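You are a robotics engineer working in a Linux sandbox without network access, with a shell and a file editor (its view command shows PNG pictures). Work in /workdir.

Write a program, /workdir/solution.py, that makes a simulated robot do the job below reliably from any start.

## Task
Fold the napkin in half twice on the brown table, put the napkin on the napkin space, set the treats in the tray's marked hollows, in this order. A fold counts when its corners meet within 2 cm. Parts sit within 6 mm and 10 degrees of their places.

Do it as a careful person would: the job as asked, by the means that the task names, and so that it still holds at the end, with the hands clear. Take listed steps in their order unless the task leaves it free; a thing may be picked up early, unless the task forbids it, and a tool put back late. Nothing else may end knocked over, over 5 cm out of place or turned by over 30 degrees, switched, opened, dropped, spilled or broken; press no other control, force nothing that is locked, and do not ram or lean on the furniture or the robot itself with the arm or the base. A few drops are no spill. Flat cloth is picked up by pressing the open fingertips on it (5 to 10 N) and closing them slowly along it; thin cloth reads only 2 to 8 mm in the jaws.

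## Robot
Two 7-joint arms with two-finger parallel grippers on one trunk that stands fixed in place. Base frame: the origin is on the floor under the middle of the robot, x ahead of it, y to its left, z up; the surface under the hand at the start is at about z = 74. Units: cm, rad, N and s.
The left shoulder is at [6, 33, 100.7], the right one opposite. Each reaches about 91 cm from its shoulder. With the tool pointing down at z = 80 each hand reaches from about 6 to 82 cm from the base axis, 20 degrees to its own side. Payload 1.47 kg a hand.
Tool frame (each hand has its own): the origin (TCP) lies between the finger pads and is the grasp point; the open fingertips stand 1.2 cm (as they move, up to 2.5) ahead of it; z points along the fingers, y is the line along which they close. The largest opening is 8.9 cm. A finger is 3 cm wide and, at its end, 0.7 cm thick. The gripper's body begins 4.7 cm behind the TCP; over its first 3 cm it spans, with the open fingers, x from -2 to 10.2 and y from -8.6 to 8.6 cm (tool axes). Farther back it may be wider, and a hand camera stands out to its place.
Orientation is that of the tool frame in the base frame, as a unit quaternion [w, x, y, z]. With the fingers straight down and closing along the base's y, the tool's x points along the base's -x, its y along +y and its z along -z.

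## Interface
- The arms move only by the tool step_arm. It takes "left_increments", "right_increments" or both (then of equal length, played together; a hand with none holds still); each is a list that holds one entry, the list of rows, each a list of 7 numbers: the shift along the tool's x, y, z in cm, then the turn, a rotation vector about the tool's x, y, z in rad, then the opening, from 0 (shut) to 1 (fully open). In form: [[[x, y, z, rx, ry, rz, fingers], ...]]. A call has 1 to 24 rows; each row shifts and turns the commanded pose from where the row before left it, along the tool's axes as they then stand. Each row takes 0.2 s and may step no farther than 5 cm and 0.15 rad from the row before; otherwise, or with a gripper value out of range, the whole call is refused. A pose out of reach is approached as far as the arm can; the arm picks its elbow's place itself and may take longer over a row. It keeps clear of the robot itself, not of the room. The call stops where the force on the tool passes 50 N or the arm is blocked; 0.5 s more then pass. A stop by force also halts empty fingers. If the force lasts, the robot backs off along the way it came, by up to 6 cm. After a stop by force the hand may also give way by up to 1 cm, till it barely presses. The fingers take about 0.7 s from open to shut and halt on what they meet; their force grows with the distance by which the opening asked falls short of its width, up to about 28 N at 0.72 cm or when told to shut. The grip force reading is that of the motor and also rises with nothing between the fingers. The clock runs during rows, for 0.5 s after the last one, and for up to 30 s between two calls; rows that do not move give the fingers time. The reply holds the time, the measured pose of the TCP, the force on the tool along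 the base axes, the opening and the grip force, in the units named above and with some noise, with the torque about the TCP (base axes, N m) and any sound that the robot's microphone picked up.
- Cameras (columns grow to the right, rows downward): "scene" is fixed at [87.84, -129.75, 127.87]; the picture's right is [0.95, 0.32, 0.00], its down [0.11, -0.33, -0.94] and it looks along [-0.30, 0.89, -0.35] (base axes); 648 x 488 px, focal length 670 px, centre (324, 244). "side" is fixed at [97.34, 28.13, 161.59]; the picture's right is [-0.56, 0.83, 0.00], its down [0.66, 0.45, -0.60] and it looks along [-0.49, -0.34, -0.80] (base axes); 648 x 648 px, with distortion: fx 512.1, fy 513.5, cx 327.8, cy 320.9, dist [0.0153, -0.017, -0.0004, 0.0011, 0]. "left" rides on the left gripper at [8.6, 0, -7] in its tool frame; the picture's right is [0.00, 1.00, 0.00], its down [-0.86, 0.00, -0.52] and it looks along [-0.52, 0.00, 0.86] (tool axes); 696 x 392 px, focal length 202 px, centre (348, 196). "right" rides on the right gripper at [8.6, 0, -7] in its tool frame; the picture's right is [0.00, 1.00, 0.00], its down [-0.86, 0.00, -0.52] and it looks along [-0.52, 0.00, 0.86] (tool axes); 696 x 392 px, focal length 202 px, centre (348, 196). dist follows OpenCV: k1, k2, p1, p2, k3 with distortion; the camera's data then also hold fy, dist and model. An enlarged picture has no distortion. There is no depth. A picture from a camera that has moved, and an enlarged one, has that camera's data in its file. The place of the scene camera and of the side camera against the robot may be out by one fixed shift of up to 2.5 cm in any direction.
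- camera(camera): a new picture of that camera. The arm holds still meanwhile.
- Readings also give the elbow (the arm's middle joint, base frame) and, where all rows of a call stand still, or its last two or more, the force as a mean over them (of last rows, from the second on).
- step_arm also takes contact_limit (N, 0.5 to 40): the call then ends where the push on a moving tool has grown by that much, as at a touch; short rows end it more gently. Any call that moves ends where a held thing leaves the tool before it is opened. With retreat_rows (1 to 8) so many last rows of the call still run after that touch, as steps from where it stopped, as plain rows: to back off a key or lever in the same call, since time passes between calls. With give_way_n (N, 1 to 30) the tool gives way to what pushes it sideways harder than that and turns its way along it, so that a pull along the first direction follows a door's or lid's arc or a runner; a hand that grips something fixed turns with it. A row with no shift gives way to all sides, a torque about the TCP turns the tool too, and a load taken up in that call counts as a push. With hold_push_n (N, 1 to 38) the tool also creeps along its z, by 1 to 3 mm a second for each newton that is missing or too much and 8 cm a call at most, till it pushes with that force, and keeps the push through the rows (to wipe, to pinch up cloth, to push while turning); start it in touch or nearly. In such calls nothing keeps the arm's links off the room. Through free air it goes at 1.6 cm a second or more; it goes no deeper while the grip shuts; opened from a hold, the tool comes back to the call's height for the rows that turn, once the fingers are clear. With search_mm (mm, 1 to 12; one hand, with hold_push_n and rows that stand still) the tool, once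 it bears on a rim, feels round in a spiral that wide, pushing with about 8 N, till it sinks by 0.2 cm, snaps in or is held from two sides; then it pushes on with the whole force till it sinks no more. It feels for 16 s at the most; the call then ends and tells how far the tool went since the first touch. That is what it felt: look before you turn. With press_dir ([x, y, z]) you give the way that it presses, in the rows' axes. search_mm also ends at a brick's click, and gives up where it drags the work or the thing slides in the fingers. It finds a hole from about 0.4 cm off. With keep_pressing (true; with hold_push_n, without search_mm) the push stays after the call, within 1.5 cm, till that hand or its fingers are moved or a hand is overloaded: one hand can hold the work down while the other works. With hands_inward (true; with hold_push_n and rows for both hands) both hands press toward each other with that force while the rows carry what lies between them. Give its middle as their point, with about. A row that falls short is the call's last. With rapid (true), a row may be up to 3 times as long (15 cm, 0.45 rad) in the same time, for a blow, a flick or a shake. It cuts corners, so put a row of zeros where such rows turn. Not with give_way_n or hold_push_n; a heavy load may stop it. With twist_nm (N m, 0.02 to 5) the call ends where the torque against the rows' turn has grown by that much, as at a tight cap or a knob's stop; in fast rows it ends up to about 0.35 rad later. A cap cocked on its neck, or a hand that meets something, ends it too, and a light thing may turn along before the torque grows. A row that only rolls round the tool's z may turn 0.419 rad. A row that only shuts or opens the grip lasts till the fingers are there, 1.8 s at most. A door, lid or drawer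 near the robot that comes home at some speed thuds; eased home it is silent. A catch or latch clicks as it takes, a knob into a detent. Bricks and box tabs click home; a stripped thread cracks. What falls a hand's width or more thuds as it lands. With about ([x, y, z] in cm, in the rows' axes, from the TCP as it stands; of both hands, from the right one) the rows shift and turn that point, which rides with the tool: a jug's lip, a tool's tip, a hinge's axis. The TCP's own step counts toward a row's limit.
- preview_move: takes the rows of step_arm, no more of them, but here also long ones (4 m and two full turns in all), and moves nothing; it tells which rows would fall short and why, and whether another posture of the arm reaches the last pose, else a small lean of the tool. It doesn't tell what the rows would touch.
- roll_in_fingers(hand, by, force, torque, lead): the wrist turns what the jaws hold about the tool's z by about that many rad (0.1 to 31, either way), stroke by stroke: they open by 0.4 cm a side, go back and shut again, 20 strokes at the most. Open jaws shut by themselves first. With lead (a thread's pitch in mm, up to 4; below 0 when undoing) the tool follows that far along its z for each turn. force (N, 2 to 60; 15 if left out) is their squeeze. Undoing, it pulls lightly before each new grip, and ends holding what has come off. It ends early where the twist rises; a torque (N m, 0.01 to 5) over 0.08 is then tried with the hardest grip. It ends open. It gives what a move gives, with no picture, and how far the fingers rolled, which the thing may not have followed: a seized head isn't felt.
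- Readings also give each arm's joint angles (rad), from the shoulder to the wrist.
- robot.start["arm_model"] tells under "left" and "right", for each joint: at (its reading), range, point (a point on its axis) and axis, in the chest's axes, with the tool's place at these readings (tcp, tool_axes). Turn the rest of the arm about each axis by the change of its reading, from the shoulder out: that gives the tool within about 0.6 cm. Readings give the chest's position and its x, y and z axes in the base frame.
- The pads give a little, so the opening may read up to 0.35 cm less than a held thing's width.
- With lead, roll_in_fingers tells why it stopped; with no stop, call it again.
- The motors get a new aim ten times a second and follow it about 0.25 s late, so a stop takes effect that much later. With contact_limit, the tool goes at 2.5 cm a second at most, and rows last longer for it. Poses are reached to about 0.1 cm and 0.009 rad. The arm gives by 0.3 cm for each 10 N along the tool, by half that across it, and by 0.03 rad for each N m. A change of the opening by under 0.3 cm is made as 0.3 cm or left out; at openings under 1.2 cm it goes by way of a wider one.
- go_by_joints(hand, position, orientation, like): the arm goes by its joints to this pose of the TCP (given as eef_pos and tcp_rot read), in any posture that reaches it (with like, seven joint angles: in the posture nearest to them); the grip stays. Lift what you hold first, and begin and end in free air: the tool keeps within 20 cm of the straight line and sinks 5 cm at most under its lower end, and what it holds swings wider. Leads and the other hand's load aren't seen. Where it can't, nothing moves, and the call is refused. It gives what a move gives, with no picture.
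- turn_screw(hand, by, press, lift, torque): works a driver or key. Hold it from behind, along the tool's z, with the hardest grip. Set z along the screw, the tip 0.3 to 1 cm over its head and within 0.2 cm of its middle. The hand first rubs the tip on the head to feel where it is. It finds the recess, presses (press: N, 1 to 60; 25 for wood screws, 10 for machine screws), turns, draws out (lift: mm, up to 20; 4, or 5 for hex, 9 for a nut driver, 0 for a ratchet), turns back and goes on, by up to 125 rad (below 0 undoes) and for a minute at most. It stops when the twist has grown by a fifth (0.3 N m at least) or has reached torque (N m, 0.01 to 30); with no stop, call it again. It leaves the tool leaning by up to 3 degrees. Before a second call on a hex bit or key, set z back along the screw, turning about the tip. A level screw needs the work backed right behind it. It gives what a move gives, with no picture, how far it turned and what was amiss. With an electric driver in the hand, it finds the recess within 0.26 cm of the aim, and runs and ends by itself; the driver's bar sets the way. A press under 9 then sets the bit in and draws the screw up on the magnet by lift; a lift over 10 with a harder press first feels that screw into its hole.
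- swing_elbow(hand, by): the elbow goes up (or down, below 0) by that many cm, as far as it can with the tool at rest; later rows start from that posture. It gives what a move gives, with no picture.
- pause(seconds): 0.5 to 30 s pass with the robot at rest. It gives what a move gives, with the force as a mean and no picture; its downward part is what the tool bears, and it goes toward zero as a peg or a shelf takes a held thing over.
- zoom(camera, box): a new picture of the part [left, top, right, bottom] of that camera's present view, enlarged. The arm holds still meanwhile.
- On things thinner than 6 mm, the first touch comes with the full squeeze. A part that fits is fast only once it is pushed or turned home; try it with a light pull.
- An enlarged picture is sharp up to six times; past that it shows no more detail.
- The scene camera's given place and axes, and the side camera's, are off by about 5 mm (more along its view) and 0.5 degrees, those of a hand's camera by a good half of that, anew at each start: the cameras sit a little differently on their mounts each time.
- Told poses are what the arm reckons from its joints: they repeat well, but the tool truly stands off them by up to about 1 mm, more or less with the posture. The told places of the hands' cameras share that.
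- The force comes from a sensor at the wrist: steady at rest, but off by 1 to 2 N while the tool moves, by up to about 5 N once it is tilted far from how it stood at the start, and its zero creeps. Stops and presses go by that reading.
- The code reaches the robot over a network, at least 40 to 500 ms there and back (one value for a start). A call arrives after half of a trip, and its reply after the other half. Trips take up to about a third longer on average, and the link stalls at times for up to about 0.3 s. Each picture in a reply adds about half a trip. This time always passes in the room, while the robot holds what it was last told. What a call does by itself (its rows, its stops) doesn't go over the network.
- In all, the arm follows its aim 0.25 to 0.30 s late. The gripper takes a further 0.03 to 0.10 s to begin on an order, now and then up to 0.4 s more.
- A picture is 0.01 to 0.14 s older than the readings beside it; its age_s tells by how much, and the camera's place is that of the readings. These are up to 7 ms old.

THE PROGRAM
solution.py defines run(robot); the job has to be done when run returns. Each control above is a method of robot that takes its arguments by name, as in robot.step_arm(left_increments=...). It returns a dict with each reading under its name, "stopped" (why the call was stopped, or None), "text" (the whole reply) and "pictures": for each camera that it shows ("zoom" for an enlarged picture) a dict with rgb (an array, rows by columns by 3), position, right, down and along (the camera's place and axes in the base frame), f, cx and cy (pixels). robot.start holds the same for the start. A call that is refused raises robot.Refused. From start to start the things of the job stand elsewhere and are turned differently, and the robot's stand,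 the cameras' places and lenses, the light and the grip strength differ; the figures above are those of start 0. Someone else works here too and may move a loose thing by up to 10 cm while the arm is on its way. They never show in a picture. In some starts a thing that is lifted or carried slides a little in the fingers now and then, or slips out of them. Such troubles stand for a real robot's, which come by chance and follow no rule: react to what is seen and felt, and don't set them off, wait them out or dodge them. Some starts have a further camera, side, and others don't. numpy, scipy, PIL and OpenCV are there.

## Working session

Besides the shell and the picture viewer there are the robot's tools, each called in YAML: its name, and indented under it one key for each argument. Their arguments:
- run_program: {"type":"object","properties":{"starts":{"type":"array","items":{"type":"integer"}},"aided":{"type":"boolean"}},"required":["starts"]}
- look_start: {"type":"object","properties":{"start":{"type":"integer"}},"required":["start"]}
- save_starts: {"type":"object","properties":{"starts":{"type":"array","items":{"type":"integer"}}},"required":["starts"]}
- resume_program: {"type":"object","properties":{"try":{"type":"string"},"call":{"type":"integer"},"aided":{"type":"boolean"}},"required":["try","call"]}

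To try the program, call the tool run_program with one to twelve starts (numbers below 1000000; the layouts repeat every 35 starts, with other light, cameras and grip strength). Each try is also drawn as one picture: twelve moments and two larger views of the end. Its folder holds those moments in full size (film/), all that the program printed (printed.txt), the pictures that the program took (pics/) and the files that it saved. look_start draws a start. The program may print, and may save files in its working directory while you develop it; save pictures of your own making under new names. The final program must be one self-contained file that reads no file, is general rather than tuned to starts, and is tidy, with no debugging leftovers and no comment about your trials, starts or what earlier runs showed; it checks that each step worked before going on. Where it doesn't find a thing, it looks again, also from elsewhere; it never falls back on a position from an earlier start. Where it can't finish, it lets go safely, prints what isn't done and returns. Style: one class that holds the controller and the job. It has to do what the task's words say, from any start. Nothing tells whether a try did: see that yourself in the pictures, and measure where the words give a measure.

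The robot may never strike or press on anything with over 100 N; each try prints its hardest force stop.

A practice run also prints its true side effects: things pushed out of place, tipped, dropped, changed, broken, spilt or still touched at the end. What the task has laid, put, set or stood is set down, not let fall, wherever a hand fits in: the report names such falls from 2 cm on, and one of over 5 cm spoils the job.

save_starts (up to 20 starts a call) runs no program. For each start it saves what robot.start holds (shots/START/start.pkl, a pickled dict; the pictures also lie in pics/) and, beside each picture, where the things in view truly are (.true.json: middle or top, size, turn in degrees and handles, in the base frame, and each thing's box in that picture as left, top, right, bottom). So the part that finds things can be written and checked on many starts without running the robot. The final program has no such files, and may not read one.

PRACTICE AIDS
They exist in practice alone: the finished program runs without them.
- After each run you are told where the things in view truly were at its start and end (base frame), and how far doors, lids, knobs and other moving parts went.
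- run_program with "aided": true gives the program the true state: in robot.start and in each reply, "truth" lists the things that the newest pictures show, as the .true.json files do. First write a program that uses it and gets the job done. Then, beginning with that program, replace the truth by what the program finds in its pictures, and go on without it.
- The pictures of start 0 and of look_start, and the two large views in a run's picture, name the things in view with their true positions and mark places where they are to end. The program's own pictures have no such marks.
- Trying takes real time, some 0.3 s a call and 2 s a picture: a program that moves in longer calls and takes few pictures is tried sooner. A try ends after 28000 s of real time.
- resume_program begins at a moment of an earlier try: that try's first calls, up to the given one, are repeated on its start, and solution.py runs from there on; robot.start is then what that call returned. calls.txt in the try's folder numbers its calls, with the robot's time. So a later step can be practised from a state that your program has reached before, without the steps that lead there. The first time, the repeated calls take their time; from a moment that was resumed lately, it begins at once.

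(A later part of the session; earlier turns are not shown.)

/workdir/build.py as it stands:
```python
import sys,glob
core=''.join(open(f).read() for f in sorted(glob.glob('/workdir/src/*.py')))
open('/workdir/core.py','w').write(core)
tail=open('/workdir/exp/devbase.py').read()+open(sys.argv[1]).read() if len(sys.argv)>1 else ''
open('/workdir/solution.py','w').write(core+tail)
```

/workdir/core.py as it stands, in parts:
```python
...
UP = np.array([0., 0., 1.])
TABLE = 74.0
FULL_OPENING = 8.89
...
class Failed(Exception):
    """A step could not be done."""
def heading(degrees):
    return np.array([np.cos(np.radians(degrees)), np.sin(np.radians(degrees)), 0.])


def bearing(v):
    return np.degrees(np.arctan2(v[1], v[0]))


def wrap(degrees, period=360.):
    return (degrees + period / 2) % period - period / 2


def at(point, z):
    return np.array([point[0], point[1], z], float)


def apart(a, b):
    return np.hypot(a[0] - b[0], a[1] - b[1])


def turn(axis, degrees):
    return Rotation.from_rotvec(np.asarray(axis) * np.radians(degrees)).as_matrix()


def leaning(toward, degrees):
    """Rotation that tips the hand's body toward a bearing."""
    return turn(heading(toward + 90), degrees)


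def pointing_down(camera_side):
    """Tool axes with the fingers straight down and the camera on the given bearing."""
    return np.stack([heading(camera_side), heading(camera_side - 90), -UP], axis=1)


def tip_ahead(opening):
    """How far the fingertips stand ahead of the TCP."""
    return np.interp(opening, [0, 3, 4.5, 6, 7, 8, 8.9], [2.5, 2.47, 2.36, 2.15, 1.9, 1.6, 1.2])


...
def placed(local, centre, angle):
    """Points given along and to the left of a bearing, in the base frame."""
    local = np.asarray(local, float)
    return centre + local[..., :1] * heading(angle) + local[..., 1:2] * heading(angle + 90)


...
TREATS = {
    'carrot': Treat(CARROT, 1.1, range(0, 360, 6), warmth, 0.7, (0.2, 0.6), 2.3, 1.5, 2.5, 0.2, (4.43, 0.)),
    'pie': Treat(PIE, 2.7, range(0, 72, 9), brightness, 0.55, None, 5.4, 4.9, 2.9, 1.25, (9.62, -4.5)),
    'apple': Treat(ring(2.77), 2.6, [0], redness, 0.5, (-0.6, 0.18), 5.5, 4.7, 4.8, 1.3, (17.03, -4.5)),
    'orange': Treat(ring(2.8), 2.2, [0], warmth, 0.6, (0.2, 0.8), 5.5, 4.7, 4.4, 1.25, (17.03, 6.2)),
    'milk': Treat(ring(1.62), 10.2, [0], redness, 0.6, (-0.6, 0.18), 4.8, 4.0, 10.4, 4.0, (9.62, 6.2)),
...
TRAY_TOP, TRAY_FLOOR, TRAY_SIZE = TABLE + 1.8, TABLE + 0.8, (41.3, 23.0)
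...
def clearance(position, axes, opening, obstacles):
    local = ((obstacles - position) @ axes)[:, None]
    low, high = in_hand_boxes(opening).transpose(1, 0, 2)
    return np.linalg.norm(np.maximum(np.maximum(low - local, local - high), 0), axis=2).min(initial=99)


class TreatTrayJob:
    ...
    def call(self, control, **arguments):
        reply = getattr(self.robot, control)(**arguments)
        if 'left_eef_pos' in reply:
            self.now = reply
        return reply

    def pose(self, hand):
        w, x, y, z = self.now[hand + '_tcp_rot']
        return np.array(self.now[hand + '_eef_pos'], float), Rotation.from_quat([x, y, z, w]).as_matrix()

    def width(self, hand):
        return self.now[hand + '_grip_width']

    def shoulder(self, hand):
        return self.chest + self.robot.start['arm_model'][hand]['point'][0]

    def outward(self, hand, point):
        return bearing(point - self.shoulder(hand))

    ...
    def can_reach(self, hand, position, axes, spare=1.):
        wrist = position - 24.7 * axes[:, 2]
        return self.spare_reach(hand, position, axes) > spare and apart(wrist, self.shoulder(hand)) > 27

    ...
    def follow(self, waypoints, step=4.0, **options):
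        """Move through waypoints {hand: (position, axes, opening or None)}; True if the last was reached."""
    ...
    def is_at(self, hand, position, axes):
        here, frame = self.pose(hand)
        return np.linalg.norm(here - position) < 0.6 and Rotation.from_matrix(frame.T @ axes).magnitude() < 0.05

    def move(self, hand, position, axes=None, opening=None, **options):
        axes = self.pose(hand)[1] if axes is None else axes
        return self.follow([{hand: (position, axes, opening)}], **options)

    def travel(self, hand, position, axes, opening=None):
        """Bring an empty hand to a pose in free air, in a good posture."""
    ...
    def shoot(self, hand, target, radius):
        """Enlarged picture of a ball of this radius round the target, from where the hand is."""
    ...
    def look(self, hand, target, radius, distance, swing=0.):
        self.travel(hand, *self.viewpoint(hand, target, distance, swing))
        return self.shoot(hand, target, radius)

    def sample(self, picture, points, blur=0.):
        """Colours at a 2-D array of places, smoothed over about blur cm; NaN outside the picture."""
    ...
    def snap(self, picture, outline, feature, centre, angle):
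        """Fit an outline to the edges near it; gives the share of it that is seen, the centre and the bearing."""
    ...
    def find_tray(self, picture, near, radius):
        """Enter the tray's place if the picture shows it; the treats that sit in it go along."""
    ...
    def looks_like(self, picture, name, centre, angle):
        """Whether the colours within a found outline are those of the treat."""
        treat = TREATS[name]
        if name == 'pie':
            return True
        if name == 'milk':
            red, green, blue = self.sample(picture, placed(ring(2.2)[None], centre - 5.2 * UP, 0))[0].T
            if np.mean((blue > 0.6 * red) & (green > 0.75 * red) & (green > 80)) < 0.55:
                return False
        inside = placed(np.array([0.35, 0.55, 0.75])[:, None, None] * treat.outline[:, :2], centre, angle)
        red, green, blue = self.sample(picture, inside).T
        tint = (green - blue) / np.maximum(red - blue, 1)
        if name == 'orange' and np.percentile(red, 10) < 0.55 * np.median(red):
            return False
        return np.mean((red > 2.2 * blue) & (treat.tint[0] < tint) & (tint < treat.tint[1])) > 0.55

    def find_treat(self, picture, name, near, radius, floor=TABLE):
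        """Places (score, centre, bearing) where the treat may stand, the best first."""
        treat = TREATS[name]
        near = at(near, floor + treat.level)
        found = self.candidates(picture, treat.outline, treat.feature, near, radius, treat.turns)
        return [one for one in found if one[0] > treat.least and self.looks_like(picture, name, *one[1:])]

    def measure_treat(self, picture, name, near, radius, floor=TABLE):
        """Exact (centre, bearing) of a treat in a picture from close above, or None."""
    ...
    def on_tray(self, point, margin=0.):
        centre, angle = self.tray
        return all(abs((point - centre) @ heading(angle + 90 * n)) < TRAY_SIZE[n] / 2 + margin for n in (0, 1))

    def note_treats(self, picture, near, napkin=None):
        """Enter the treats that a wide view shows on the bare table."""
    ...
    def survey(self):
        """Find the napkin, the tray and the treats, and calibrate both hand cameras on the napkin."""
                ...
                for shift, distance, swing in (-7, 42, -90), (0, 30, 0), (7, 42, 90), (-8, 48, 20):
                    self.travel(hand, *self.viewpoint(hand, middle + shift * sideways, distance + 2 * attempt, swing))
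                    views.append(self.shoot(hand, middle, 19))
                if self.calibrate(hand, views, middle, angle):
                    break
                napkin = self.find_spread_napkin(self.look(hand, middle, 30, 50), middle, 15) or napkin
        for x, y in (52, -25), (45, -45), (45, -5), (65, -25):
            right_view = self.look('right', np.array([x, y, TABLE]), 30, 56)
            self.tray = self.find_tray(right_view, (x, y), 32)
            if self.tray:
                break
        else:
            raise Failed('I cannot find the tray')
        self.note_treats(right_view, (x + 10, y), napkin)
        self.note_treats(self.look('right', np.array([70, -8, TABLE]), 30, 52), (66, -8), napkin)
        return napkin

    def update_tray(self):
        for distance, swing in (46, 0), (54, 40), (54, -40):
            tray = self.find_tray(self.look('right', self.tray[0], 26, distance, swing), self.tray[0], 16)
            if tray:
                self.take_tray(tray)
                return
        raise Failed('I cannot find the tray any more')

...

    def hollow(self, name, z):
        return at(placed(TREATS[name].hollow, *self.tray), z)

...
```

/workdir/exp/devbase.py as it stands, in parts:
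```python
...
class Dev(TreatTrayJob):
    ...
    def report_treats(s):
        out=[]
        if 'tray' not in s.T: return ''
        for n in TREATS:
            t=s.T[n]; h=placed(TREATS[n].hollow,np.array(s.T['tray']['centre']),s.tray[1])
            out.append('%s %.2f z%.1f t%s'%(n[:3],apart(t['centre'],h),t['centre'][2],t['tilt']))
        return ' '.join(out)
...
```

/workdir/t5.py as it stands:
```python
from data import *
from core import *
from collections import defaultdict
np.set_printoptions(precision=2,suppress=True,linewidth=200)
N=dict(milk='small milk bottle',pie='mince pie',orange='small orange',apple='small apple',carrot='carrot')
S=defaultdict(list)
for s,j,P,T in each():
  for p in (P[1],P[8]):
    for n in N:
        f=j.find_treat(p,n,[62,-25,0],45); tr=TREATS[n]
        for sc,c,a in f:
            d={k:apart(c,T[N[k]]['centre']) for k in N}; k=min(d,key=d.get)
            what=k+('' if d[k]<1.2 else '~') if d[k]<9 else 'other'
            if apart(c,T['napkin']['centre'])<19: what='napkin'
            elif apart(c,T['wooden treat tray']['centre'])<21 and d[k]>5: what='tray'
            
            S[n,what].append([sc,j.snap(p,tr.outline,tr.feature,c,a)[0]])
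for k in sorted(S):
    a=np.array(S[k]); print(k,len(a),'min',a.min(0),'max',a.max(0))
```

```bash
cd /workdir && python - <<'E'
p='src/e_thing_vision.py'; s=open(p).read()
s=s.replace('''        if name == 'pie':
            return True
''','''        if name == 'pie':
            star, filling = ([centre + r * heading(angle + a + 72 * n) for n in range(5)] for r, a in ((0.8, 0), (1.6, 36)))
            light, dark = np.median(self.sample(picture, np.array([star, filling]))[..., 1], axis=1)
            return dark < 0.62 * light
''')
open(p,'w').write(s)
p='src/f_survey.py'; s=open(p).read()
s=s.replace('''            self.tray = self.find_tray(right_view, (x, y), 32)
            if self.tray:
                break
''','''            if self.find_tray(right_view, (x, y), 32):
                break
''')
a=s.index("    def update_tray"); b=s.index("    def hollow")
s=s[:a]+'''    def view_tray(self, along=0., distance=44):
        """Look at the tray afresh, aiming this far along it from its middle; gives the picture."""
        for farther, swing in (0, 0), (10, 40), (14, -40):
            target = placed((along, 0), *self.tray)
            view = self.look('right', target, 0.6 * (distance + farther), distance + farther, swing)
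            if self.find_tray(view, self.tray[0], 12 + farther):
                return view
        raise Failed('I cannot find the tray any more')

'''+s[b:]
open(p,'w').write(s)
E
cat > src/h_treats.py <<'E'
    # ---------------------------------------------------------------- treats

    def hunt(self, name, spot):
        """Enter where a wide view of a spot shows the treat, on the table or astray on the tray."""
        self.treats.pop(name, None)
        self.certainty.pop(name, None)
        view = self.look('right', at(spot, TABLE), 30, 48)
        self.find_tray(view, self.tray[0], 12)
        self.note_treats(view, spot)
        treat = TREATS[name]
        for _, centre, angle in self.find_treat(view, name, spot, 30, TRAY_TOP):
            if self.on_tray(centre) and self.snap(view, treat.outline, treat.feature, centre, angle)[0] > 0.75:
                self.treats.setdefault(name, (centre, angle))

    def locate(self, name):
        """Look at a treat from straight above, hunting for it if it is not where it was last seen."""
        last = [self.treats[name][0]] if name in self.treats else []
        for spot in [None] + last + [(70, -30), (66, 0), (62, -55), self.tray[0], (48, 25)]:
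            if spot is not None:
                self.hunt(name, spot)
            for _ in range(3):
                if name not in self.treats:
                    break
                near = self.treats[name][0]
                floor = self.floor_under(name, near)
                view = self.look('right', at(near, floor + TREATS[name].level), 14, 28)
                found = self.measure_treat(view, name, near, 13, floor)
                if not found:
                    break
                self.treats[name], self.certainty[name] = found, 1
                if apart(found[0], near) < 2.5 and floor == self.floor_under(name, found[0]):
                    return found
        raise Failed('I cannot find it')

    def floor_under(self, name, point):
        if not self.on_tray(point):
            return TABLE
        in_space = (point - self.tray[0]) @ heading(self.tray[1]) < 1.3
        return TRAY_FLOOR + 0.5 if in_space or apart(point, self.hollow(name, 0)) < 1.3 else TRAY_TOP

    @staticmethod
    def holding_pose(name, centre, floor, side, lean, roll=0.):
        """Pose of the hand round a treat that stands on a floor, with the camera on the given side."""
        treat = TREATS[name]
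        axes = turn(heading(side), roll) @ leaning(side + 180, lean) @ pointing_down(side)
        lowest = np.abs(axes[2]) @ [1.3, treat.width / 2 + 0.5, tip_ahead(treat.width)]
        contact = at(centre, floor + min(treat.level, treat.grip + 1.5))
        return contact + axes[:, 2] * (floor + treat.grip + lowest - contact[2]) / axes[2, 2], axes

    def best_hold(self, name, centre, floor, axis, leans, rolls=(0,)):
        """The (merit, side, lean, roll) that is within reach and keeps the hand farthest from the other treats."""
        out, obstacles = self.outward('right', centre), self.obstacles(name)
        swings = [wrap(axis + k - out) for k in (0, 180)] if name == 'carrot' else range(-120, 121, 10)
        options = []
        for swing, lean, roll in itertools.product(swings, leans, rolls):
            position, axes = self.holding_pose(name, centre, floor, out + swing, lean, roll)
            if abs(swing) < 160 and all(self.can_reach('right', position + z * UP, axes) for z in (0, 8)):
                room = clearance(position, axes, TREATS[name].width + 2, obstacles)
                merit = min(room, 2.5) - abs(swing) / 200 - abs(lean - 14) / 30 - abs(roll) / 20
                options.append((merit, out + swing, lean, roll))
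        return max(options, default=(-9, None, None, None))

    def plan_pick(self, name):
        centre, angle = self.treats[name]
        rolls = (0, -8, 8, -16, 16, -24, 24) if name == 'carrot' else (0,)
        return self.best_hold(name, centre, self.floor_under(name, centre), angle, (8, 14, 20, 26, 32), rolls)

    def holds(self, name):
        treat = TREATS[name]
        return treat.squeeze + 0.12 < self.width('right') < treat.width + 0.6 and self.now['right_finger_force'] > 1.5

    def pick(self, name):
        """Take a treat; gives the hand's lean, or None if it has to be tried afresh."""
        treat = TREATS[name]
        centre, angle = self.locate(name)
        floor = self.floor_under(name, centre)
        _, side, lean, roll = self.plan_pick(name)
        if side is None:
            raise Failed('it is out of reach')
        position, axes = self.holding_pose(name, centre, floor, side, lean, roll)
        wide = treat.width + 2.2
        if not self.travel('right', position + (treat.height - treat.grip + 3) * UP, axes, wide):
            return None
        again = self.measure_treat(self.shoot('right', centre, 7), name, centre, 2, floor)
        self.note('again', name, again and again[0] - centre)
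        if not again or apart(again[0], centre) > 0.7:
            return None
        self.move('right', position, step=0.5, contact_limit=8)
        if self.is_at('right', position, axes):
            self.set_opening('right', treat.squeeze + np.array([1.6, 1.2, 0.8, 0.4, 0, 0]))
            if self.holds(name):
                return lean
        self.let_go(wide)
        return None

    def set_opening(self, hand, openings):
        position, axes = self.pose(hand)
        self.follow([{hand: (position, axes, opening)} for opening in openings])

    def let_go(self, opening):
        position, axes = self.pose('right')
        self.set_opening('right', [*np.linspace(self.width('right'), opening, 5)[1:], opening])
        self.follow([{'right': (position + z * UP, axes, None)} for z in (1, 3, 11)], step=3)

    def lowest_route(self, name, start, end):
        """Path for a held treat that bends round the others, and the level to keep its underside at."""
        others, share = self.obstacles(name), np.linspace(0, 1, 13)[:, None]
        routes = []
        for bend in 0, -4, 4, -8, 8, -12, 12:
            path = start + share * (end - start) + bend * np.sin(np.pi * share) * heading(bearing(end - start) + 90)
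            gaps = np.linalg.norm(others[:, None, :2] - path[None, 2:-2, :2], axis=2).min(1)
            level = max(TRAY_TOP + 1.5, others[gaps < (8.5 if name == 'carrot' else 6.5), 2].max(initial=0) + 1.2,
                        others[gaps < 12, 2].max(initial=0) - 4)
            far = max(apart(point, self.shoulder('right')) - apart(start, self.shoulder('right')) for point in path)
            if bend == 0 or (far < 2 and path[:, 0].min() > end[0] - 2):
                routes.append((level + 0.1 * abs(bend), level, path))
        return min(routes, key=lambda route: route[0])[1:]

    def carry(self, name, target, floor):
        """Carry the held treat low, to above the pose in which it would stand on the floor."""
        start, axes = self.pose('right')
        level, path = self.lowest_route(name, start, target[0])
        height = level + target[0][2] - floor
        swings = [wrap(bearing(a[:, 0]) - self.outward('right', p)) for p, a in ((start, axes), target)]
        lean = np.degrees(np.arcsin(target[1][2, 0]))
        route = [(start + 0.7 * UP, axes), (at(start, height), axes)] if start[2] < height - 0.7 else []
        for share, point in zip(np.linspace(0, 1, 13)[2::2], path[2::2]):
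            side = self.outward('right', point) + np.interp(share, (0, 1), swings)
            route.append((at(point, height), leaning(side + 180, lean) @ pointing_down(side)))
        self.follow([{'right': (*pose, None)} for pose in route], step=2.5)

    def seat(self, name, lean):
        """Carry the held treat to its hollow and set it down there; False if it is lost on the way."""
        floor = TRAY_TOP if name == 'carrot' else TRAY_FLOOR
        for _ in range(5):
            hollow = self.hollow(name, 0)
            side = self.best_hold(name, hollow, floor, self.tray[1] + 90, (lean,))[1]
            if side is None:
                side = self.tray[1] + 90 if name == 'carrot' else self.outward('right', hollow)
            self.carry(name, self.holding_pose(name, hollow, floor, side, lean), floor)
            for rise in 0, 7, 14:
                if rise:
                    self.move('right', self.pose('right')[0] + 7 * UP)
                if not self.holds(name):
                    self.treats[name] = at(self.pose('right')[0], TABLE + TREATS[name].level), 0.
                    return False
                if self.find_tray(self.shoot('right', at(hollow, TRAY_TOP), 18 + rise), self.tray[0], 12):
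                    break
            if apart(hollow, self.hollow(name, 0)) < 1:
                break
        if name == 'carrot':
            side += wrap(self.tray[1] + 90 - side, 180)
        position, axes = self.holding_pose(name, self.hollow(name, 0), floor, side, lean)
        self.follow([{'right': (at(position, z), axes, None)} for z in (self.pose('right')[0][2], position[2] + 2.4)], step=2)
        self.move('right', position - 0.3 * UP, axes, step=0.15, contact_limit=4)
        high = self.pose('right')[0][2] - position[2]
        self.note('down', name, high, self.width('right'))
        if 0.75 < high < 1.6 and name in ('pie', 'milk') and self.holds(name):
            still = [[[0, 0, 0, 0, 0, 0, self.opening['right'] / FULL_OPENING]] * 3]
            self.call('step_arm', right_increments=still, hold_push_n=5, search_mm=5, press_dir=(-axes[2]).tolist())
            self.note('search', self.pose('right')[0] - position)
        self.treats[name] = self.hollow(name, TRAY_FLOOR + TREATS[name].level), self.tray[1] + 90
        self.let_go(TREATS[name].width + 1.8)
        return True

    def sits(self, view, name):
        """Whether a picture of the tray shows the treat in its hollow."""
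        hollow = self.hollow(name, TRAY_FLOOR + TREATS[name].level)
        found = self.measure_treat(view, name, hollow, 3, TRAY_FLOOR)
        self.note('sits', name, found and (found[0] - hollow, wrap(found[1] - self.tray[1] - 90, 180)))
        return bool(found) and apart(found[0], hollow) < 0.45

    def inspect(self, names):
        """Look which of these treats sit in their hollows; a doubtful one gets a second look from right above."""
        view = self.view_tray(10, 36)
        self.seated |= set(names)
        for name in [name for name in names if not self.sits(view, name)]:
            view = self.look('right', self.hollow(name, TRAY_FLOOR + TREATS[name].level), 20, 34, 30)
            self.find_tray(view, self.tray[0], 12)
            if not self.sits(view, name):
                self.seated.remove(name)

    def set_treats(self):
        for spot in (70, -35), (68, -8):
            self.certainty = dict.fromkeys(self.certainty, 0.7)
            self.note_treats(self.look('right', at(spot, TABLE), 30, 52), spot)
        tries = dict.fromkeys(TREATS, 0)
        while waiting := [name for name in TREATS if name not in self.seated and tries[name] < 6]:
            name = max(waiting, key=lambda n: min(self.plan_pick(n)[0], 0.8) if n in self.treats else 0)
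            tries[name] += 1
            try:
                lean = self.pick(name)
                self.note('picked', name, lean, self.width('right'), self.now['right_finger_force'])
                if lean and self.seat(name, lean):
                    self.inspect([name, *self.seated])
            except Failed as trouble:
                print(f'The {name}: {trouble}.')
                tries[name] += 2

    def note(self, *a):
        pass

E
cat > exp/treats.py <<'E'

class Dev(Dev):
    def carry(s,name,*a):
        def rel():
            s.call('zoom',camera='right',box=[198,150,498,320]); p,R=s.pose('right'); return (np.array(s.T[name]['centre'])-p)@R,s.T[name]['tilt'],s.width('right')
        r0=rel(); ok=super().carry(name,*a); r1=rel()
        if np.abs(r0[0]-r1[0]).max()>.17 or r0[1]!=r1[1]: s.note('SLID',name,r0,r1)
        return ok
@guarded
def run(j):
    n=j.survey(); j.note('survey',j.tray,j.certainty)
    j.set_treats(); print(j.report_treats(),'real %.0f'%(time.time()-j.t0))
E
python build.py exp/treats.py && python t5.py | grep pie; python -m pyflakes core.py 2>/dev/null | head
```

```text
('pie', 'pie') 11 min [0.7  0.95] max [0.86 1.  ]
```

run_program:
  starts: [12]
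  aided: true

```text
start 12: the program ran to its end; ended at 209 s after 128 calls; force stops 0; side effects: none; picture: runs/022_start12/film.png
truly, at the start (base frame, cm): napkin middle [48.8, 35.9, 74.2], its own corners [[31.1, 49.6, 74.0], [34.5, 18.6, 74.0], [66.4, 21.8, 74.1], [62.8, 53.5, 74.0]], 100% lying open; brown table top [66.0, 10.0, 74.0], turned -90.0 degrees; napkin space top [44.3, 1.4, 74.8], turned -89.0 degrees; wooden treat tray middle [44.5, -7.8, 74.9], turned -89.0 degrees; small milk bottle middle [81.0, -2.7, 79.2], turned -122.0 degrees; mince pie middle [78.7, -17.0, 75.4], turned -76.0 degrees; small orange middle [61.8, -37.7, 76.2], turned 35.0 degrees; small apple middle [66.8, -17.0, 76.4], turned 43.0 degrees; carrot middle [67.4, -1.9, 75.1], turned 27.0 degrees
truly, at the end (base frame, cm): napkin middle [48.8, 35.9, 74.2], its own corners [[31.1, 49.6, 74.0], [34.5, 18.6, 74.0], [66.4, 21.8, 74.1], [62.8, 53.5, 74.0]], 100% lying open; brown table top [66.0, 10.0, 74.0], turned -90.0 degrees; napkin space top [44.3, 1.4, 74.8], turned -89.0 degrees; wooden treat tray middle [44.5, -7.8, 74.9], turned -89.0 degrees; small milk bottle middle [51.0, -17.3, 80.0], turned -85.0 degrees; mince pie middle [40.3, -17.6, 76.2], turned -4.0 degrees; small orange middle [51.1, -24.7, 77.0], turned 51.0 degrees; small apple middle [40.4, -25.0, 77.2], turned 48.0 degrees; carrot middle [44.5, -12.4, 75.9], turned 91.0 degrees
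car 0.19 z75.9 t89 pie 0.17 z76.2 t0 app 0.14 z77.2 t0 ora 0.11 z77.0 t0 mil 0.13 z80.0 t0 real 316
```

run_program:
  starts: [1,2,3,4,5,6,7,8,10,11]
  aided: true

```text
start 1: the program ran to its end; ended at 227 s after 134 calls; force stops 0; side effects: none; picture: runs/023_start1/film.png
truly, at the start (base frame, cm): napkin middle [60.2, 21.5, 74.2], its own corners [[44.1, 37.1, 74.0], [44.1, 6.0, 74.0], [76.0, 5.5, 74.1], [76.1, 37.5, 74.0]], 100% lying open; brown table top [66.0, 0.0, 74.0], turned -90.0 degrees; napkin space top [48.7, -19.2, 74.8], turned -96.0 degrees; wooden treat tray middle [47.8, -28.3, 74.9], turned -96.0 degrees; small milk bottle middle [67.2, -15.9, 79.2], turned 75.0 degrees; mince pie middle [55.4, 0.3, 75.4], turned 78.0 degrees; small orange middle [66.8, -49.7, 76.2], turned 23.0 degrees; small apple middle [85.3, -27.4, 76.4], turned -6.0 degrees; carrot middle [74.0, -5.0, 75.1], turned 7.0 degrees
truly, at the end (base frame, cm): napkin middle [60.2, 21.5, 74.2], its own corners [[44.1, 37.1, 74.0], [44.1, 6.0, 74.0], [76.0, 5.5, 74.1], [76.1, 37.5, 74.0]], 100% lying open; brown table top [66.0, 0.0, 74.0], turned -90.0 degrees; napkin space top [48.7, -19.2, 74.8], turned -96.0 degrees; wooden treat tray middle [47.8, -28.3, 74.9], turned -96.0 degrees; small milk bottle middle [53.1, -38.4, 80.0], turned -7.0 degrees; mince pie middle [42.6, -37.4, 76.2], turned -53.0 degrees; small orange middle [52.4, -45.7, 77.0], turned 23.0 degrees; small apple middle [41.8, -44.8, 77.2], turned -108.0 degrees; carrot middle [47.7, -32.8, 75.9], turned -96.0 degrees
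car 0.33 z75.9 t89 pie 0.19 z76.2 t0 app 0.09 z77.2 t0 ora 0.14 z77.0 t0 mil 0.07 z80.0 t0 real 314

start 2: the program ran to its end; ended at 197 s after 128 calls; force stops 0; side effects: none; picture: runs/023_start2/film.png
truly, at the start (base frame, cm): napkin middle [47.8, 33.0, 74.2], its own corners [[34.8, 51.2, 74.0], [29.2, 20.7, 74.0], [60.5, 14.4, 74.1], [66.4, 45.8, 74.0]], 100% lying open; brown table top [61.0, 10.0, 74.0], turned -90.0 degrees; napkin space top [41.0, -12.1, 74.8], turned -93.0 degrees; wooden treat tray middle [40.5, -21.2, 74.9], turned -93.0 degrees; small milk bottle middle [46.3, 5.1, 79.2], turned 27.0 degrees; mince pie middle [66.3, -12.5, 75.4], turned 120.0 degrees; small orange middle [61.5, -43.0, 76.2], turned -112.0 degrees; small apple middle [70.4, -28.8, 76.4], turned -165.0 degrees; carrot middle [63.4, -1.3, 75.1], turned 2.0 degrees
truly, at the end (base frame, cm): napkin middle [47.8, 33.0, 74.2], its own corners [[34.8, 51.2, 74.0], [29.2, 20.7, 74.0], [60.5, 14.4, 74.1], [66.4, 45.8, 74.0]], 100% lying open; brown table top [61.0, 10.0, 74.0], turned -90.0 degrees; napkin space top [41.0, -12.1, 74.8], turned -93.0 degrees; wooden treat tray middle [40.5, -21.2, 74.9], turned -93.0 degrees; small milk bottle middle [46.2, -31.0, 80.0], turned -73.0 degrees; mince pie middle [35.7, -30.4, 76.2], turned 5.0 degrees; small orange middle [45.8, -38.4, 77.0], turned -109.0 degrees; small apple middle [35.4, -37.8, 77.2], turned 112.0 degrees; carrot middle [40.5, -25.7, 75.9], turned -93.0 degrees
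car 0.25 z75.9 t89 pie 0.27 z76.2 t0 app 0.35 z77.2 t0 ora 0.14 z77.0 t0 mil 0.14 z80.0 t0 real 277

start 3: the program ran to its end; ended at 270 s after 178 calls; force stops 0; side effects: none; picture: runs/023_start3/film.png
truly, at the start (base frame, cm): napkin middle [44.7, 30.1, 74.2], its own corners [[27.3, 44.2, 74.0], [30.0, 13.2, 74.0], [61.9, 15.6, 74.1], [59.2, 47.4, 74.0]], 100% lying open; brown table top [61.0, 5.0, 74.0], turned -90.0 degrees; napkin space top [42.1, -15.2, 74.8], turned -92.0 degrees; wooden treat tray middle [41.8, -24.3, 74.9], turned -92.0 degrees; small milk bottle middle [68.8, -18.4, 79.2], turned 52.0 degrees; mince pie middle [59.8, -11.5, 75.4], turned -129.0 degrees; small orange middle [69.5, -33.1, 76.2], turned 64.0 degrees; small apple middle [73.4, 6.1, 76.4], turned -31.0 degrees; carrot middle [64.9, 1.6, 75.1], turned 8.0 degrees
truly, at the end (base frame, cm): napkin middle [44.7, 30.1, 74.2], its own corners [[27.3, 44.2, 74.0], [30.0, 13.2, 74.0], [61.9, 15.6, 74.1], [59.2, 47.4, 74.0]], 100% lying open; brown table top [61.0, 5.0, 74.0], turned -90.0 degrees; napkin space top [42.1, -15.2, 74.8], turned -92.0 degrees; wooden treat tray middle [41.8, -24.3, 74.9], turned -92.0 degrees; small milk bottle middle [67.0, -25.5, 79.2], turned 104.0 degrees; mince pie middle [36.9, -33.6, 76.2], turned 117.0 degrees; small orange middle [69.5, -33.1, 76.2], turned 64.0 degrees; small apple middle [36.7, -41.1, 77.2], turned -157.0 degrees; carrot middle [41.6, -28.8, 75.9], turned -92.0 degrees
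The orange: I cannot find it.
The orange: I cannot find it.
car 0.08 z75.9 t89 pie 0.13 z76.2 t0 app 0.10 z77.2 t0 ora 23.77 z76.2 t0 mil 21.25 z79.2 t0 real 391

start 4: the program ran to its end; ended at 313 s after 215 calls; force stops 0; side effects: eve tray is still touched; picture: runs/023_start4/film.png
truly, at the start (base frame, cm): napkin middle [47.6, 19.6, 74.2], its own corners [[37.4, 39.5, 74.0], [27.4, 10.0, 74.0], [57.5, -0.6, 74.1], [67.8, 29.7, 74.0]], 100% lying open; brown table top [61.0, -5.0, 74.0], turned -90.0 degrees; napkin space top [41.6, -18.1, 74.8], turned -90.0 degrees; wooden treat tray middle [41.6, -27.2, 74.9], turned -90.0 degrees; small milk bottle middle [67.2, -25.6, 79.2], turned 177.0 degrees; mince pie middle [73.5, -44.6, 75.4], turned 123.0 degrees; small orange middle [60.3, -48.5, 76.2], turned 57.0 degrees; small apple middle [58.7, -37.7, 76.4], turned -168.0 degrees; carrot middle [69.2, -11.1, 75.1], turned 17.0 degrees; blue greeting card middle [87.0, 7.0, 79.3], turned -81.0 degrees; green greeting card middle [87.0, 23.0, 79.3], turned -96.0 degrees
truly, at the end (base frame, cm): napkin middle [47.6, 19.6, 74.2], its own corners [[37.4, 39.5, 74.0], [27.4, 10.0, 74.0], [57.5, -0.6, 74.1], [67.8, 29.7, 74.0]], 100% lying open; brown table top [61.0, -5.0, 74.0], turned -90.0 degrees; napkin space top [33.4, -17.6, 74.8], turned -106.0 degrees; wooden treat tray middle [30.9, -26.4, 74.9], turned -106.0 degrees; small milk bottle middle [34.2, -37.6, 80.0], turned -119.0 degrees; mince pie middle [23.7, -34.1, 76.2], turned 104.0 degrees; small orange middle [32.0, -44.7, 77.0], turned -30.0 degrees; small apple middle [21.8, -41.6, 77.6], turned 67.0 degrees; carrot middle [69.2, -11.1, 75.1], turned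 17.0 degrees
car 44.11 z75.1 t89 pie 0.35 z76.2 t0 app 0.10 z77.6 t145 ora 0.25 z77.0 t0 mil 0.24 z80.0 t0 real 513

start 5: the program ran to its end; ended at 259 s after 151 calls; force stops 0; side effects: none; picture: runs/023_start5/film.png
truly, at the start (base frame, cm): napkin middle [58.3, 21.1, 74.2], its own corners [[47.5, 40.7, 74.0], [38.4, 11.0, 74.0], [68.8, 1.2, 74.1], [78.2, 31.7, 74.0]], 100% lying open; brown table top [71.0, -5.0, 74.0], turned -90.0 degrees; napkin space top [52.2, -12.9, 74.8], turned -90.0 degrees; wooden treat tray middle [52.3, -22.0, 74.9], turned -90.0 degrees; small milk bottle middle [65.3, -48.9, 79.2], turned -101.0 degrees; mince pie middle [85.8, -33.3, 75.4], turned -131.0 degrees; small orange middle [77.8, -24.0, 76.2], turned -39.0 degrees; small apple middle [67.6, -60.7, 76.4], turned 44.0 degrees; carrot middle [68.9, -15.4, 75.1], turned -10.0 degrees
truly, at the end (base frame, cm): napkin middle [58.3, 21.1, 74.2], its own corners [[47.5, 40.7, 74.0], [38.4, 11.0, 74.0], [68.8, 1.2, 74.1], [78.2, 31.7, 74.0]], 100% lying open; brown table top [71.0, -5.0, 74.0], turned -90.0 degrees; napkin space top [52.2, -12.9, 74.8], turned -90.0 degrees; wooden treat tray middle [52.3, -22.0, 74.9], turned -90.0 degrees; small milk bottle middle [58.7, -31.7, 80.0], turned -145.0 degrees; mince pie middle [47.6, -31.5, 76.2], turned -49.0 degrees; small orange middle [58.8, -39.2, 77.0], turned -52.0 degrees; small apple middle [47.6, -39.4, 77.4], turned -20.0 degrees; carrot middle [52.4, -26.2, 75.9], turned -89.0 degrees
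car 0.24 z75.9 t89 pie 0.29 z76.2 t0 app 0.45 z77.4 t81 ora 0.29 z77.0 t0 mil 0.19 z80.0 t0 real 369

start 6: the program ran to its end; ended at 211 s after 129 calls; force stops 0; side effects: none; picture: runs/023_start6/film.png
truly, at the start (base frame, cm): napkin middle [46.8, 30.6, 74.2], its own corners [[32.1, 47.5, 74.0], [29.4, 16.5, 74.0], [61.3, 13.3, 74.1], [64.0, 45.1, 74.0]], 100% lying open; brown table top [61.0, 5.0, 74.0], turned -90.0 degrees; napkin space top [43.3, -34.4, 74.8], turned 94.0 degrees; wooden treat tray middle [42.7, -25.3, 74.9], turned 94.0 degrees; small milk bottle middle [65.0, -17.1, 79.2], turned -48.0 degrees; mince pie middle [49.6, 4.1, 75.4], turned 103.0 degrees; small orange middle [67.1, -28.0, 76.2], turned 45.0 degrees; small apple middle [72.4, -2.2, 76.4], turned 96.0 degrees; carrot middle [65.1, 0.5, 75.1], turned -9.0 degrees
truly, at the end (base frame, cm): napkin middle [46.8, 30.6, 74.2], its own corners [[32.1, 47.5, 74.0], [29.4, 16.5, 74.0], [61.3, 13.3, 74.1], [64.0, 45.1, 74.0]], 100% lying open; brown table top [61.0, 5.0, 74.0], turned -90.0 degrees; napkin space top [43.3, -34.4, 74.8], turned 94.0 degrees; wooden treat tray middle [42.7, -25.3, 74.9], turned 94.0 degrees; small milk bottle middle [35.9, -16.2, 80.0], turned 17.0 degrees; mince pie middle [46.7, -15.5, 76.2], turned 146.0 degrees; small orange middle [35.5, -8.6, 77.0], turned 40.0 degrees; small apple middle [46.2, -7.9, 77.2], turned 153.0 degrees; carrot middle [42.7, -20.9, 75.9], turned -86.0 degrees
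car 0.28 z75.9 t89 pie 0.15 z76.2 t0 app 0.15 z77.2 t0 ora 0.12 z77.0 t0 mil 0.11 z80.0 t0 real 280

start 7: the program ran to its end; ended at 201 s after 125 calls; force stops 0; side effects: none; picture: runs/023_start7/film.png
truly, at the start (base frame, cm): napkin middle [56.4, 20.9, 74.2], its own corners [[35.8, 29.6, 74.0], [47.0, 0.6, 74.0], [77.0, 11.8, 74.1], [65.4, 41.6, 74.0]], 100% lying open; brown table top [66.0, -5.0, 74.0], turned -90.0 degrees; napkin space top [44.4, -21.4, 74.8], turned -87.0 degrees; wooden treat tray middle [44.8, -30.5, 74.9], turned -87.0 degrees; small milk bottle middle [65.6, -55.0, 79.2], turned 137.0 degrees; mince pie middle [64.4, -28.0, 75.4], turned -146.0 degrees; small orange middle [66.1, -45.3, 76.2], turned 88.0 degrees; small apple middle [81.1, -13.1, 76.4], turned 45.0 degrees; carrot middle [69.7, -16.3, 75.1], turned -17.0 degrees
truly, at the end (base frame, cm): napkin middle [56.4, 20.9, 74.2], its own corners [[35.8, 29.6, 74.0], [47.0, 0.6, 74.0], [77.0, 11.8, 74.1], [65.4, 41.6, 74.0]], 100% lying open; brown table top [66.0, -5.0, 74.0], turned -90.0 degrees; napkin space top [44.4, -21.4, 74.8], turned -87.0 degrees; wooden treat tray middle [44.8, -30.5, 74.9], turned -87.0 degrees; small milk bottle middle [51.4, -39.7, 80.0], turned 98.0 degrees; mince pie middle [41.0, -40.3, 76.2], turned 117.0 degrees; small orange middle [51.8, -47.2, 77.0], turned 112.0 degrees; small apple middle [41.3, -47.5, 77.2], turned -53.0 degrees; carrot middle [45.2, -35.0, 75.9], turned -88.0 degrees
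car 0.23 z75.9 t89 pie 0.29 z76.2 t0 app 0.35 z77.2 t0 ora 0.11 z77.0 t0 mil 0.15 z80.0 t0 real 306

start 8: the program ran to its end; ended at 288 s after 164 calls; force stops 0; side effects: none; picture: runs/023_start8/film.png
truly, at the start (base frame, cm): napkin middle [52.6, 33.0, 74.2], its own corners [[36.1, 48.1, 74.0], [37.0, 17.0, 74.0], [68.9, 17.5, 74.1], [68.0, 49.4, 74.0]], 100% lying open; brown table top [61.0, 10.0, 74.0], turned -90.0 degrees; napkin space top [41.5, -7.9, 74.8], turned -89.0 degrees; wooden treat tray middle [41.7, -17.0, 74.9], turned -89.0 degrees; small milk bottle middle [73.7, -14.9, 79.2], turned -47.0 degrees; mince pie middle [62.7, -14.3, 75.4], turned -149.0 degrees; small orange middle [74.8, -29.2, 76.2], turned 154.0 degrees; small apple middle [75.5, 5.7, 76.4], turned 9.0 degrees; carrot middle [65.5, -0.8, 75.1], turned 36.0 degrees
truly, at the end (base frame, cm): napkin middle [52.6, 33.0, 74.2], its own corners [[36.1, 48.1, 74.0], [37.0, 17.0, 74.0], [68.9, 17.5, 74.1], [68.0, 49.4, 74.0]], 100% lying open; brown table top [61.0, 10.0, 74.0], turned -90.0 degrees; napkin space top [41.6, -7.8, 74.8], turned -89.0 degrees; wooden treat tray middle [41.7, -16.9, 74.9], turned -89.0 degrees; small milk bottle middle [48.3, -26.6, 80.0], turned -73.0 degrees; mince pie middle [37.3, -26.8, 76.2], turned 84.0 degrees; small orange middle [48.3, -33.9, 77.0], turned 150.0 degrees; small apple middle [37.5, -34.1, 77.2], turned 60.0 degrees; carrot middle [41.9, -21.3, 76.0], turned 91.0 degrees
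The orange: I cannot find it.
The orange: I cannot find it.
car 0.12 z76.0 t89 pie 0.21 z76.2 t0 app 0.09 z77.2 t0 ora 0.13 z77.0 t0 mil 0.30 z80.0 t0 real 405

start 10: the program ran to its end; ended at 242 s after 132 calls; force stops 0; side effects: none; picture: runs/023_start10/film.png
truly, at the start (base frame, cm): napkin middle [58.2, 27.3, 74.2], its own corners [[43.1, 43.8, 74.0], [41.2, 12.5, 74.0], [73.1, 10.9, 74.0], [75.1, 42.1, 74.0]], 100% lying open; brown table top [66.0, 5.0, 74.0], turned -90.0 degrees; napkin space top [50.8, -20.9, 74.8], turned -99.0 degrees; wooden treat tray middle [49.4, -29.9, 74.9], turned -99.0 degrees; small milk bottle middle [70.4, -34.9, 79.2], turned 169.0 degrees; mince pie middle [56.3, -0.7, 75.4], turned -111.0 degrees; small orange middle [72.4, -21.4, 76.2], turned -67.0 degrees; small apple middle [69.4, -11.2, 76.4], turned -137.0 degrees; carrot middle [72.3, 5.8, 75.2], turned -1.0 degrees
truly, at the end (base frame, cm): napkin middle [58.2, 27.2, 74.1], its own corners [[43.1, 43.8, 74.0], [41.2, 12.5, 74.0], [73.0, 10.3, 74.0], [75.1, 42.1, 74.0]], 100% lying open; brown table top [66.0, 5.0, 74.0], turned -90.0 degrees; napkin space top [50.8, -20.9, 74.8], turned -99.0 degrees; wooden treat tray middle [49.4, -29.9, 74.9], turned -99.0 degrees; small milk bottle middle [54.2, -40.3, 80.0], turned 102.0 degrees; mince pie middle [43.6, -38.9, 76.2], turned 117.0 degrees; small orange middle [53.1, -47.9, 77.0], turned -104.0 degrees; small apple middle [42.5, -46.3, 77.2], turned 118.0 degrees; carrot middle [49.3, -34.5, 75.9], turned -99.0 degrees
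car 0.64 z75.9 t89 pie 0.26 z76.2 t0 app 0.37 z77.2 t0 ora 0.33 z77.0 t0 mil 0.21 z80.0 t0 real 328

start 11: the program ran to its end; ended at 253 s after 148 calls; force stops 0; side effects: none; picture: runs/023_start11/film.png
truly, at the start (base frame, cm): napkin middle [56.3, 29.7, 74.2], its own corners [[45.3, 49.2, 74.0], [36.4, 19.4, 74.0], [67.0, 9.8, 74.1], [76.1, 40.5, 74.0]], 100% lying open; brown table top [66.0, 5.0, 74.0], turned -90.0 degrees; napkin space top [45.8, -17.7, 74.8], turned -88.0 degrees; wooden treat tray middle [46.1, -26.8, 74.9], turned -88.0 degrees; small milk bottle middle [81.0, -18.6, 79.2], turned -36.0 degrees; mince pie middle [52.4, 0.1, 75.4], turned -9.0 degrees; small orange middle [71.7, -27.6, 76.2], turned -61.0 degrees; small apple middle [77.9, -6.8, 76.4], turned 67.0 degrees; carrot middle [67.9, 0.8, 75.1], turned 15.0 degrees
truly, at the end (base frame, cm): napkin middle [56.3, 29.7, 74.2], its own corners [[45.3, 49.2, 74.0], [36.4, 19.4, 74.0], [67.0, 9.8, 74.1], [76.1, 40.5, 74.0]], 100% lying open; brown table top [66.0, 5.0, 74.0], turned -90.0 degrees; napkin space top [45.8, -17.7, 74.8], turned -88.0 degrees; wooden treat tray middle [46.1, -26.8, 74.9], turned -88.0 degrees; small milk bottle middle [52.7, -36.1, 80.0], turned -101.0 degrees; mince pie middle [42.1, -36.5, 76.2], turned -179.0 degrees; small orange middle [53.0, -43.6, 77.0], turned -78.0 degrees; small apple middle [42.2, -43.9, 77.2], turned -9.0 degrees; carrot middle [46.3, -31.1, 75.9], turned -88.0 degrees
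car 0.13 z75.9 t89 pie 0.15 z76.2 t0 app 0.10 z77.2 t0 ora 0.06 z77.0 t0 mil 0.09 z80.0 t0 real 348
```

```bash
cd /workdir; for d in runs/023_*; do echo == $d; grep -E "SLID|STOPPED|SHORT|REFUSED|search|None|Trace" $d/log.txt | grep -v " tray .* None" | cut -c1-230; grep -E "down" $d/log.txt | awk '{printf "%s %s, ",$3,$4}'; echo; done
```

```text
== runs/023_start1
41|71 SLID carrot ([ 0.08 -0.07  1.93] 88 2.35) ([ 0.11 -0.02  1.97] 89 2.35)
carrot -0.11, pie 0.09, apple -0.21, orange 0.01, milk 0.01, 
== runs/023_start10
59|110 SLID pie ([-0.35  0.01  2.29] 0 5.28) ([-0.31  0.06  2.19] 1 5.28)
carrot -0.09, pie -0.06, apple 0.08, orange -0.04, milk 0.03, 
== runs/023_start11
40|72 SLID carrot ([0.07 0.05 1.79] 89 2.31) ([0.1  0.03 1.97] 89 2.31)
57|102 STOPPED step_arm stopped in row 17 (right hand): the held thing left the tool; the commanded pose is now the measured one time_s: 101.7 | left_eef_pos: [41.95, 47.1, 110.69] | left_tcp_rot: [0.0, 0.985, 0.17, -0.001] | left
58|102 SLID pie ([-0.4   0.06  2.31] 0 5.20) ([-4.42 -5.16  5.11] 0 4.89)
70|117 STOPPED step_arm stopped in row 3 (right hand): the held thing left the tool; the commanded pose is now the measured one time_s: 117.4 | left_eef_pos: [41.95, 47.1, 110.69] | left_tcp_rot: [0.0, 0.985, 0.17, -0.001] | left_
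71|117 SLID pie ([-0.61  0.    2.79] 0 5.28) ([-1.07 -0.76  5.99] 0 4.91)
119|199 SLID orange ([-0.06  0.07  1.68] 0 5.28) ([-0.07  0.02  1.65] 1 5.28)
143|245 STOPPED step_arm stopped in row 3 (right hand): it sank and bears again, or is held from two sides; the commanded pose is now the measured one time_s: 245.1 | left_eef_pos: [41.96, 47.11, 110.68] | left_tcp_rot: [0.0, 0.98
143|245 search [ 0.16 -0.08  0.07]
carrot -0.13, pie 0.52, apple 0.21, orange 0.13, milk 1.02, 
== runs/023_start2
carrot -0.11, pie 0.19, apple 0.06, orange 0.13, milk 0.07, 
== runs/023_start3
35|57 again carrot None
35|57 picked carrot None 4.52 0.10
46|78 SLID carrot ([ 0.27 -0.03  1.93] 89 2.32) ([-0.05  0.    1.88] 89 2.32)
130|217 STOPPED step_arm stopped in row 7 (right hand): the held thing left the tool; the commanded pose is now the measured one time_s: 217.4 | left_eef_pos: [42.08, 46.83, 110.82] | left_tcp_rot: [-0.004, 0.985, 0.173, -0.002] |
131|217 SLID milk ([-0.18 -0.03  1.4 ] 0 4.81) ([ 1.9  -0.6   5.29] 0 3.77)
139|225 again milk None
139|225 picked milk None 7.05 0.00
145|230 again milk None
145|230 picked milk None 7.05 0.10
151|237 again milk None
151|237 picked milk None 7.05 0.10
157|246 again milk None
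157|246 picked milk None 7.05 0.00
163|251 again milk None
163|251 picked milk None 7.05 0.00
carrot -0.08, pie -0.00, apple 0.08, 
== runs/023_start4
35|57 picked carrot None 4.51 0.00
41|66 picked carrot None 4.51 0.10
47|76 picked carrot None 4.51 0.10
53|85 picked carrot None 4.51 0.00
59|95 picked carrot None 4.51 0.20
65|106 picked carrot None 4.51 0.10
76|126 SLID pie ([-0.2   0.05  2.17] 0 5.25) ([0.04 0.02 2.21] 11 5.18)
79|128 SHORT {'right': array([ 7.7, -1.5, -0. ])} time_s: 128.4 | left_eef_pos: [41.96, 47.1, 110.69] | left_tcp_rot: [0.003, 0.985, 0.173, 0.001] | left_ft_force: [0.3, -0.4, 0.2] | left_torque: [0.06, 0.04, -0.01] | left_grip_wi
84|133 SHORT {'right': array([ 0.2, -0. ,  7.3])} time_s: 132.7 | left_eef_pos: [41.94, 47.08, 110.72] | left_tcp_rot: [0.003, 0.985, 0.173, 0.001] | left_ft_force: [0.5, -0.6, 0.1] | left_torque: [0.09, 0.06, 0.0] | left_grip_wid
87|137 SHORT {'right': array([0.5, 0. , 9.1])} time_s: 136.9 | left_eef_pos: [41.95, 47.07, 110.72] | left_tcp_rot: [0.003, 0.985, 0.173, 0.001] | left_ft_force: [0.4, -0.2, 0.3] | left_torque: [0.03, 0.05, 0.0] | left_grip_width:
116|178 SHORT {'right': array([ 4.9, -5.9, -0. ])} time_s: 177.7 | left_eef_pos: [41.92, 47.1, 110.74] | left_tcp_rot: [0.004, 0.985, 0.173, 0.0] | left_ft_force: [0.9, -0.3, -0.2] | left_torque: [0.06, 0.13, -0.01] | left_grip_wi
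119|180 SHORT {'right': array([ 3.6, -4. ,  0. ])} time_s: 180.1 | left_eef_pos: [41.93, 47.11, 110.74] | left_tcp_rot: [0.003, 0.985, 0.172, 0.001] | left_ft_force: [0.3, 0.0, 0.0] | left_torque: [0.0, 0.04, -0.01] | left_grip_wi
121|182 SHORT {'right': array([ 3.5, -3.8,  2.5])} time_s: 182.5 | left_eef_pos: [41.92, 47.1, 110.74] | left_tcp_rot: [0.003, 0.985, 0.173, 0.001] | left_ft_force: [0.4, 0.0, 0.2] | left_torque: [0.01, 0.06, -0.02] | left_grip_wi
126|189 sits apple None
128|191 sits apple None
129|191 REFUSED go_by_joints it found no way there; nothing moved
130|193 SHORT {'right': array([-0.3, -1.3,  2.1])} time_s: 192.6 | left_eef_pos: [41.92, 47.11, 110.74] | left_tcp_rot: [0.003, 0.985, 0.173, 0.001] | left_ft_force: [0.4, -0.4, 0.2] | left_torque: [0.07, 0.06, -0.02] | left_grip_
131|193 SHORT {'right': array([-0.3, -1.3,  2.2])} time_s: 193.3 | left_eef_pos: [41.93, 47.11, 110.74] | left_tcp_rot: [0.003, 0.985, 0.173, 0.001] | left_ft_force: [0.3, -0.5, 0.2] | left_torque: [0.08, 0.05, -0.02] | left_grip_
141|209 SHORT {'right': array([ 0.5, -5.4, -0. ])} time_s: 208.9 | left_eef_pos: [41.93, 47.12, 110.74] | left_tcp_rot: [0.004, 0.985, 0.173, 0.001] | left_ft_force: [0.2, -0.1, 0.0] | left_torque: [0.03, 0.03, -0.01] | left_grip_
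146|212 SHORT {'right': array([ 0.1, -0.1,  7.3])} time_s: 212.3 | left_eef_pos: [41.92, 47.11, 110.74] | left_tcp_rot: [0.004, 0.985, 0.173, 0.001] | left_ft_force: [0.3, -0.2, -0.1] | left_torque: [0.03, 0.05, -0.02] | left_grip
149|216 SHORT {'right': array([ 0.5, -0.2,  9.2])} time_s: 216.5 | left_eef_pos: [41.92, 47.11, 110.74] | left_tcp_rot: [0.004, 0.985, 0.173, 0.001] | left_ft_force: [0.4, -0.1, 0.1] | left_torque: [0.02, 0.06, -0.02] | left_grip_
156|224 REFUSED go_by_joints it found no way there; nothing moved
157|225 SHORT {'right': array([-0.4, -1.4,  2.2])} time_s: 225.2 | left_eef_pos: [41.92, 47.11, 110.74] | left_tcp_rot: [0.004, 0.985, 0.173, 0.001] | left_ft_force: [0.2, -0.2, -0.3] | left_torque: [0.05, 0.04, -0.01] | left_grip
158|226 SHORT {'right': array([-0.2, -1.4,  2.1])} time_s: 226.0 | left_eef_pos: [41.92, 47.11, 110.74] | left_tcp_rot: [0.004, 0.985, 0.173, 0.001] | left_ft_force: [0.4, -0.3, -0.3] | left_torque: [0.06, 0.06, -0.01] | left_grip
167|238 SLID apple ([-0.26  0.18  1.79] 145 5.44) ([-0.29  0.14  1.8 ] 144 5.44)
pie 8.84, apple 2.24, apple 8.85, apple 0.60, orange 0.13, milk 0.10, 
== runs/023_start5
91|156 STOPPED step_arm stopped in row 15 (right hand): the held thing left the tool; the commanded pose is now the measured one time_s: 155.6 | left_eef_pos: [42.07, 46.88, 110.64] | left_tcp_rot: [-0.001, 0.985, 0.175, 0.0] | le
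92|156 SLID apple ([0.09 0.07 1.55] 0 5.36) ([ 1.99 -1.29  8.27] 64 4.64)
149|256 sits milk None
carrot -0.12, pie -0.06, apple 0.11, orange -0.02, milk -0.08, 
== runs/023_start6
84|136 SLID apple ([-0.13 -0.03  1.48] 0 5.40) ([-0.12 -0.04  1.52] 1 5.40)
carrot -0.11, pie 0.02, apple 0.13, orange 0.02, milk 0.07, 
== runs/023_start7
77|127 SLID apple ([ 0.02 -0.03  1.2 ] 0 5.37) ([ 0.03 -0.1   1.21] 1 5.37)
95|156 SLID orange ([-0.15  0.02  1.58] 0 5.28) ([-0.08  0.12  1.54] 1 5.28)
carrot -0.14, pie 0.08, apple -0.17, orange 0.03, milk 0.10, 
== runs/023_start8
40|74 SLID carrot ([ 0.03 -0.02  1.67] 89 2.35) ([-0.02  0.01  1.69] 88 2.35)
71|127 again apple None
71|127 picked apple None 7.63 0.00
103|181 SLID orange ([-0.09  0.08  1.62] 0 5.28) ([-0.1   0.    1.68] 1 5.28)
111|194 sits orange None
113|196 sits orange None
145|260 search [-0.05  0.17  0.03]
carrot -0.13, pie -0.05, apple 0.21, orange 0.07, milk 0.77, 
```

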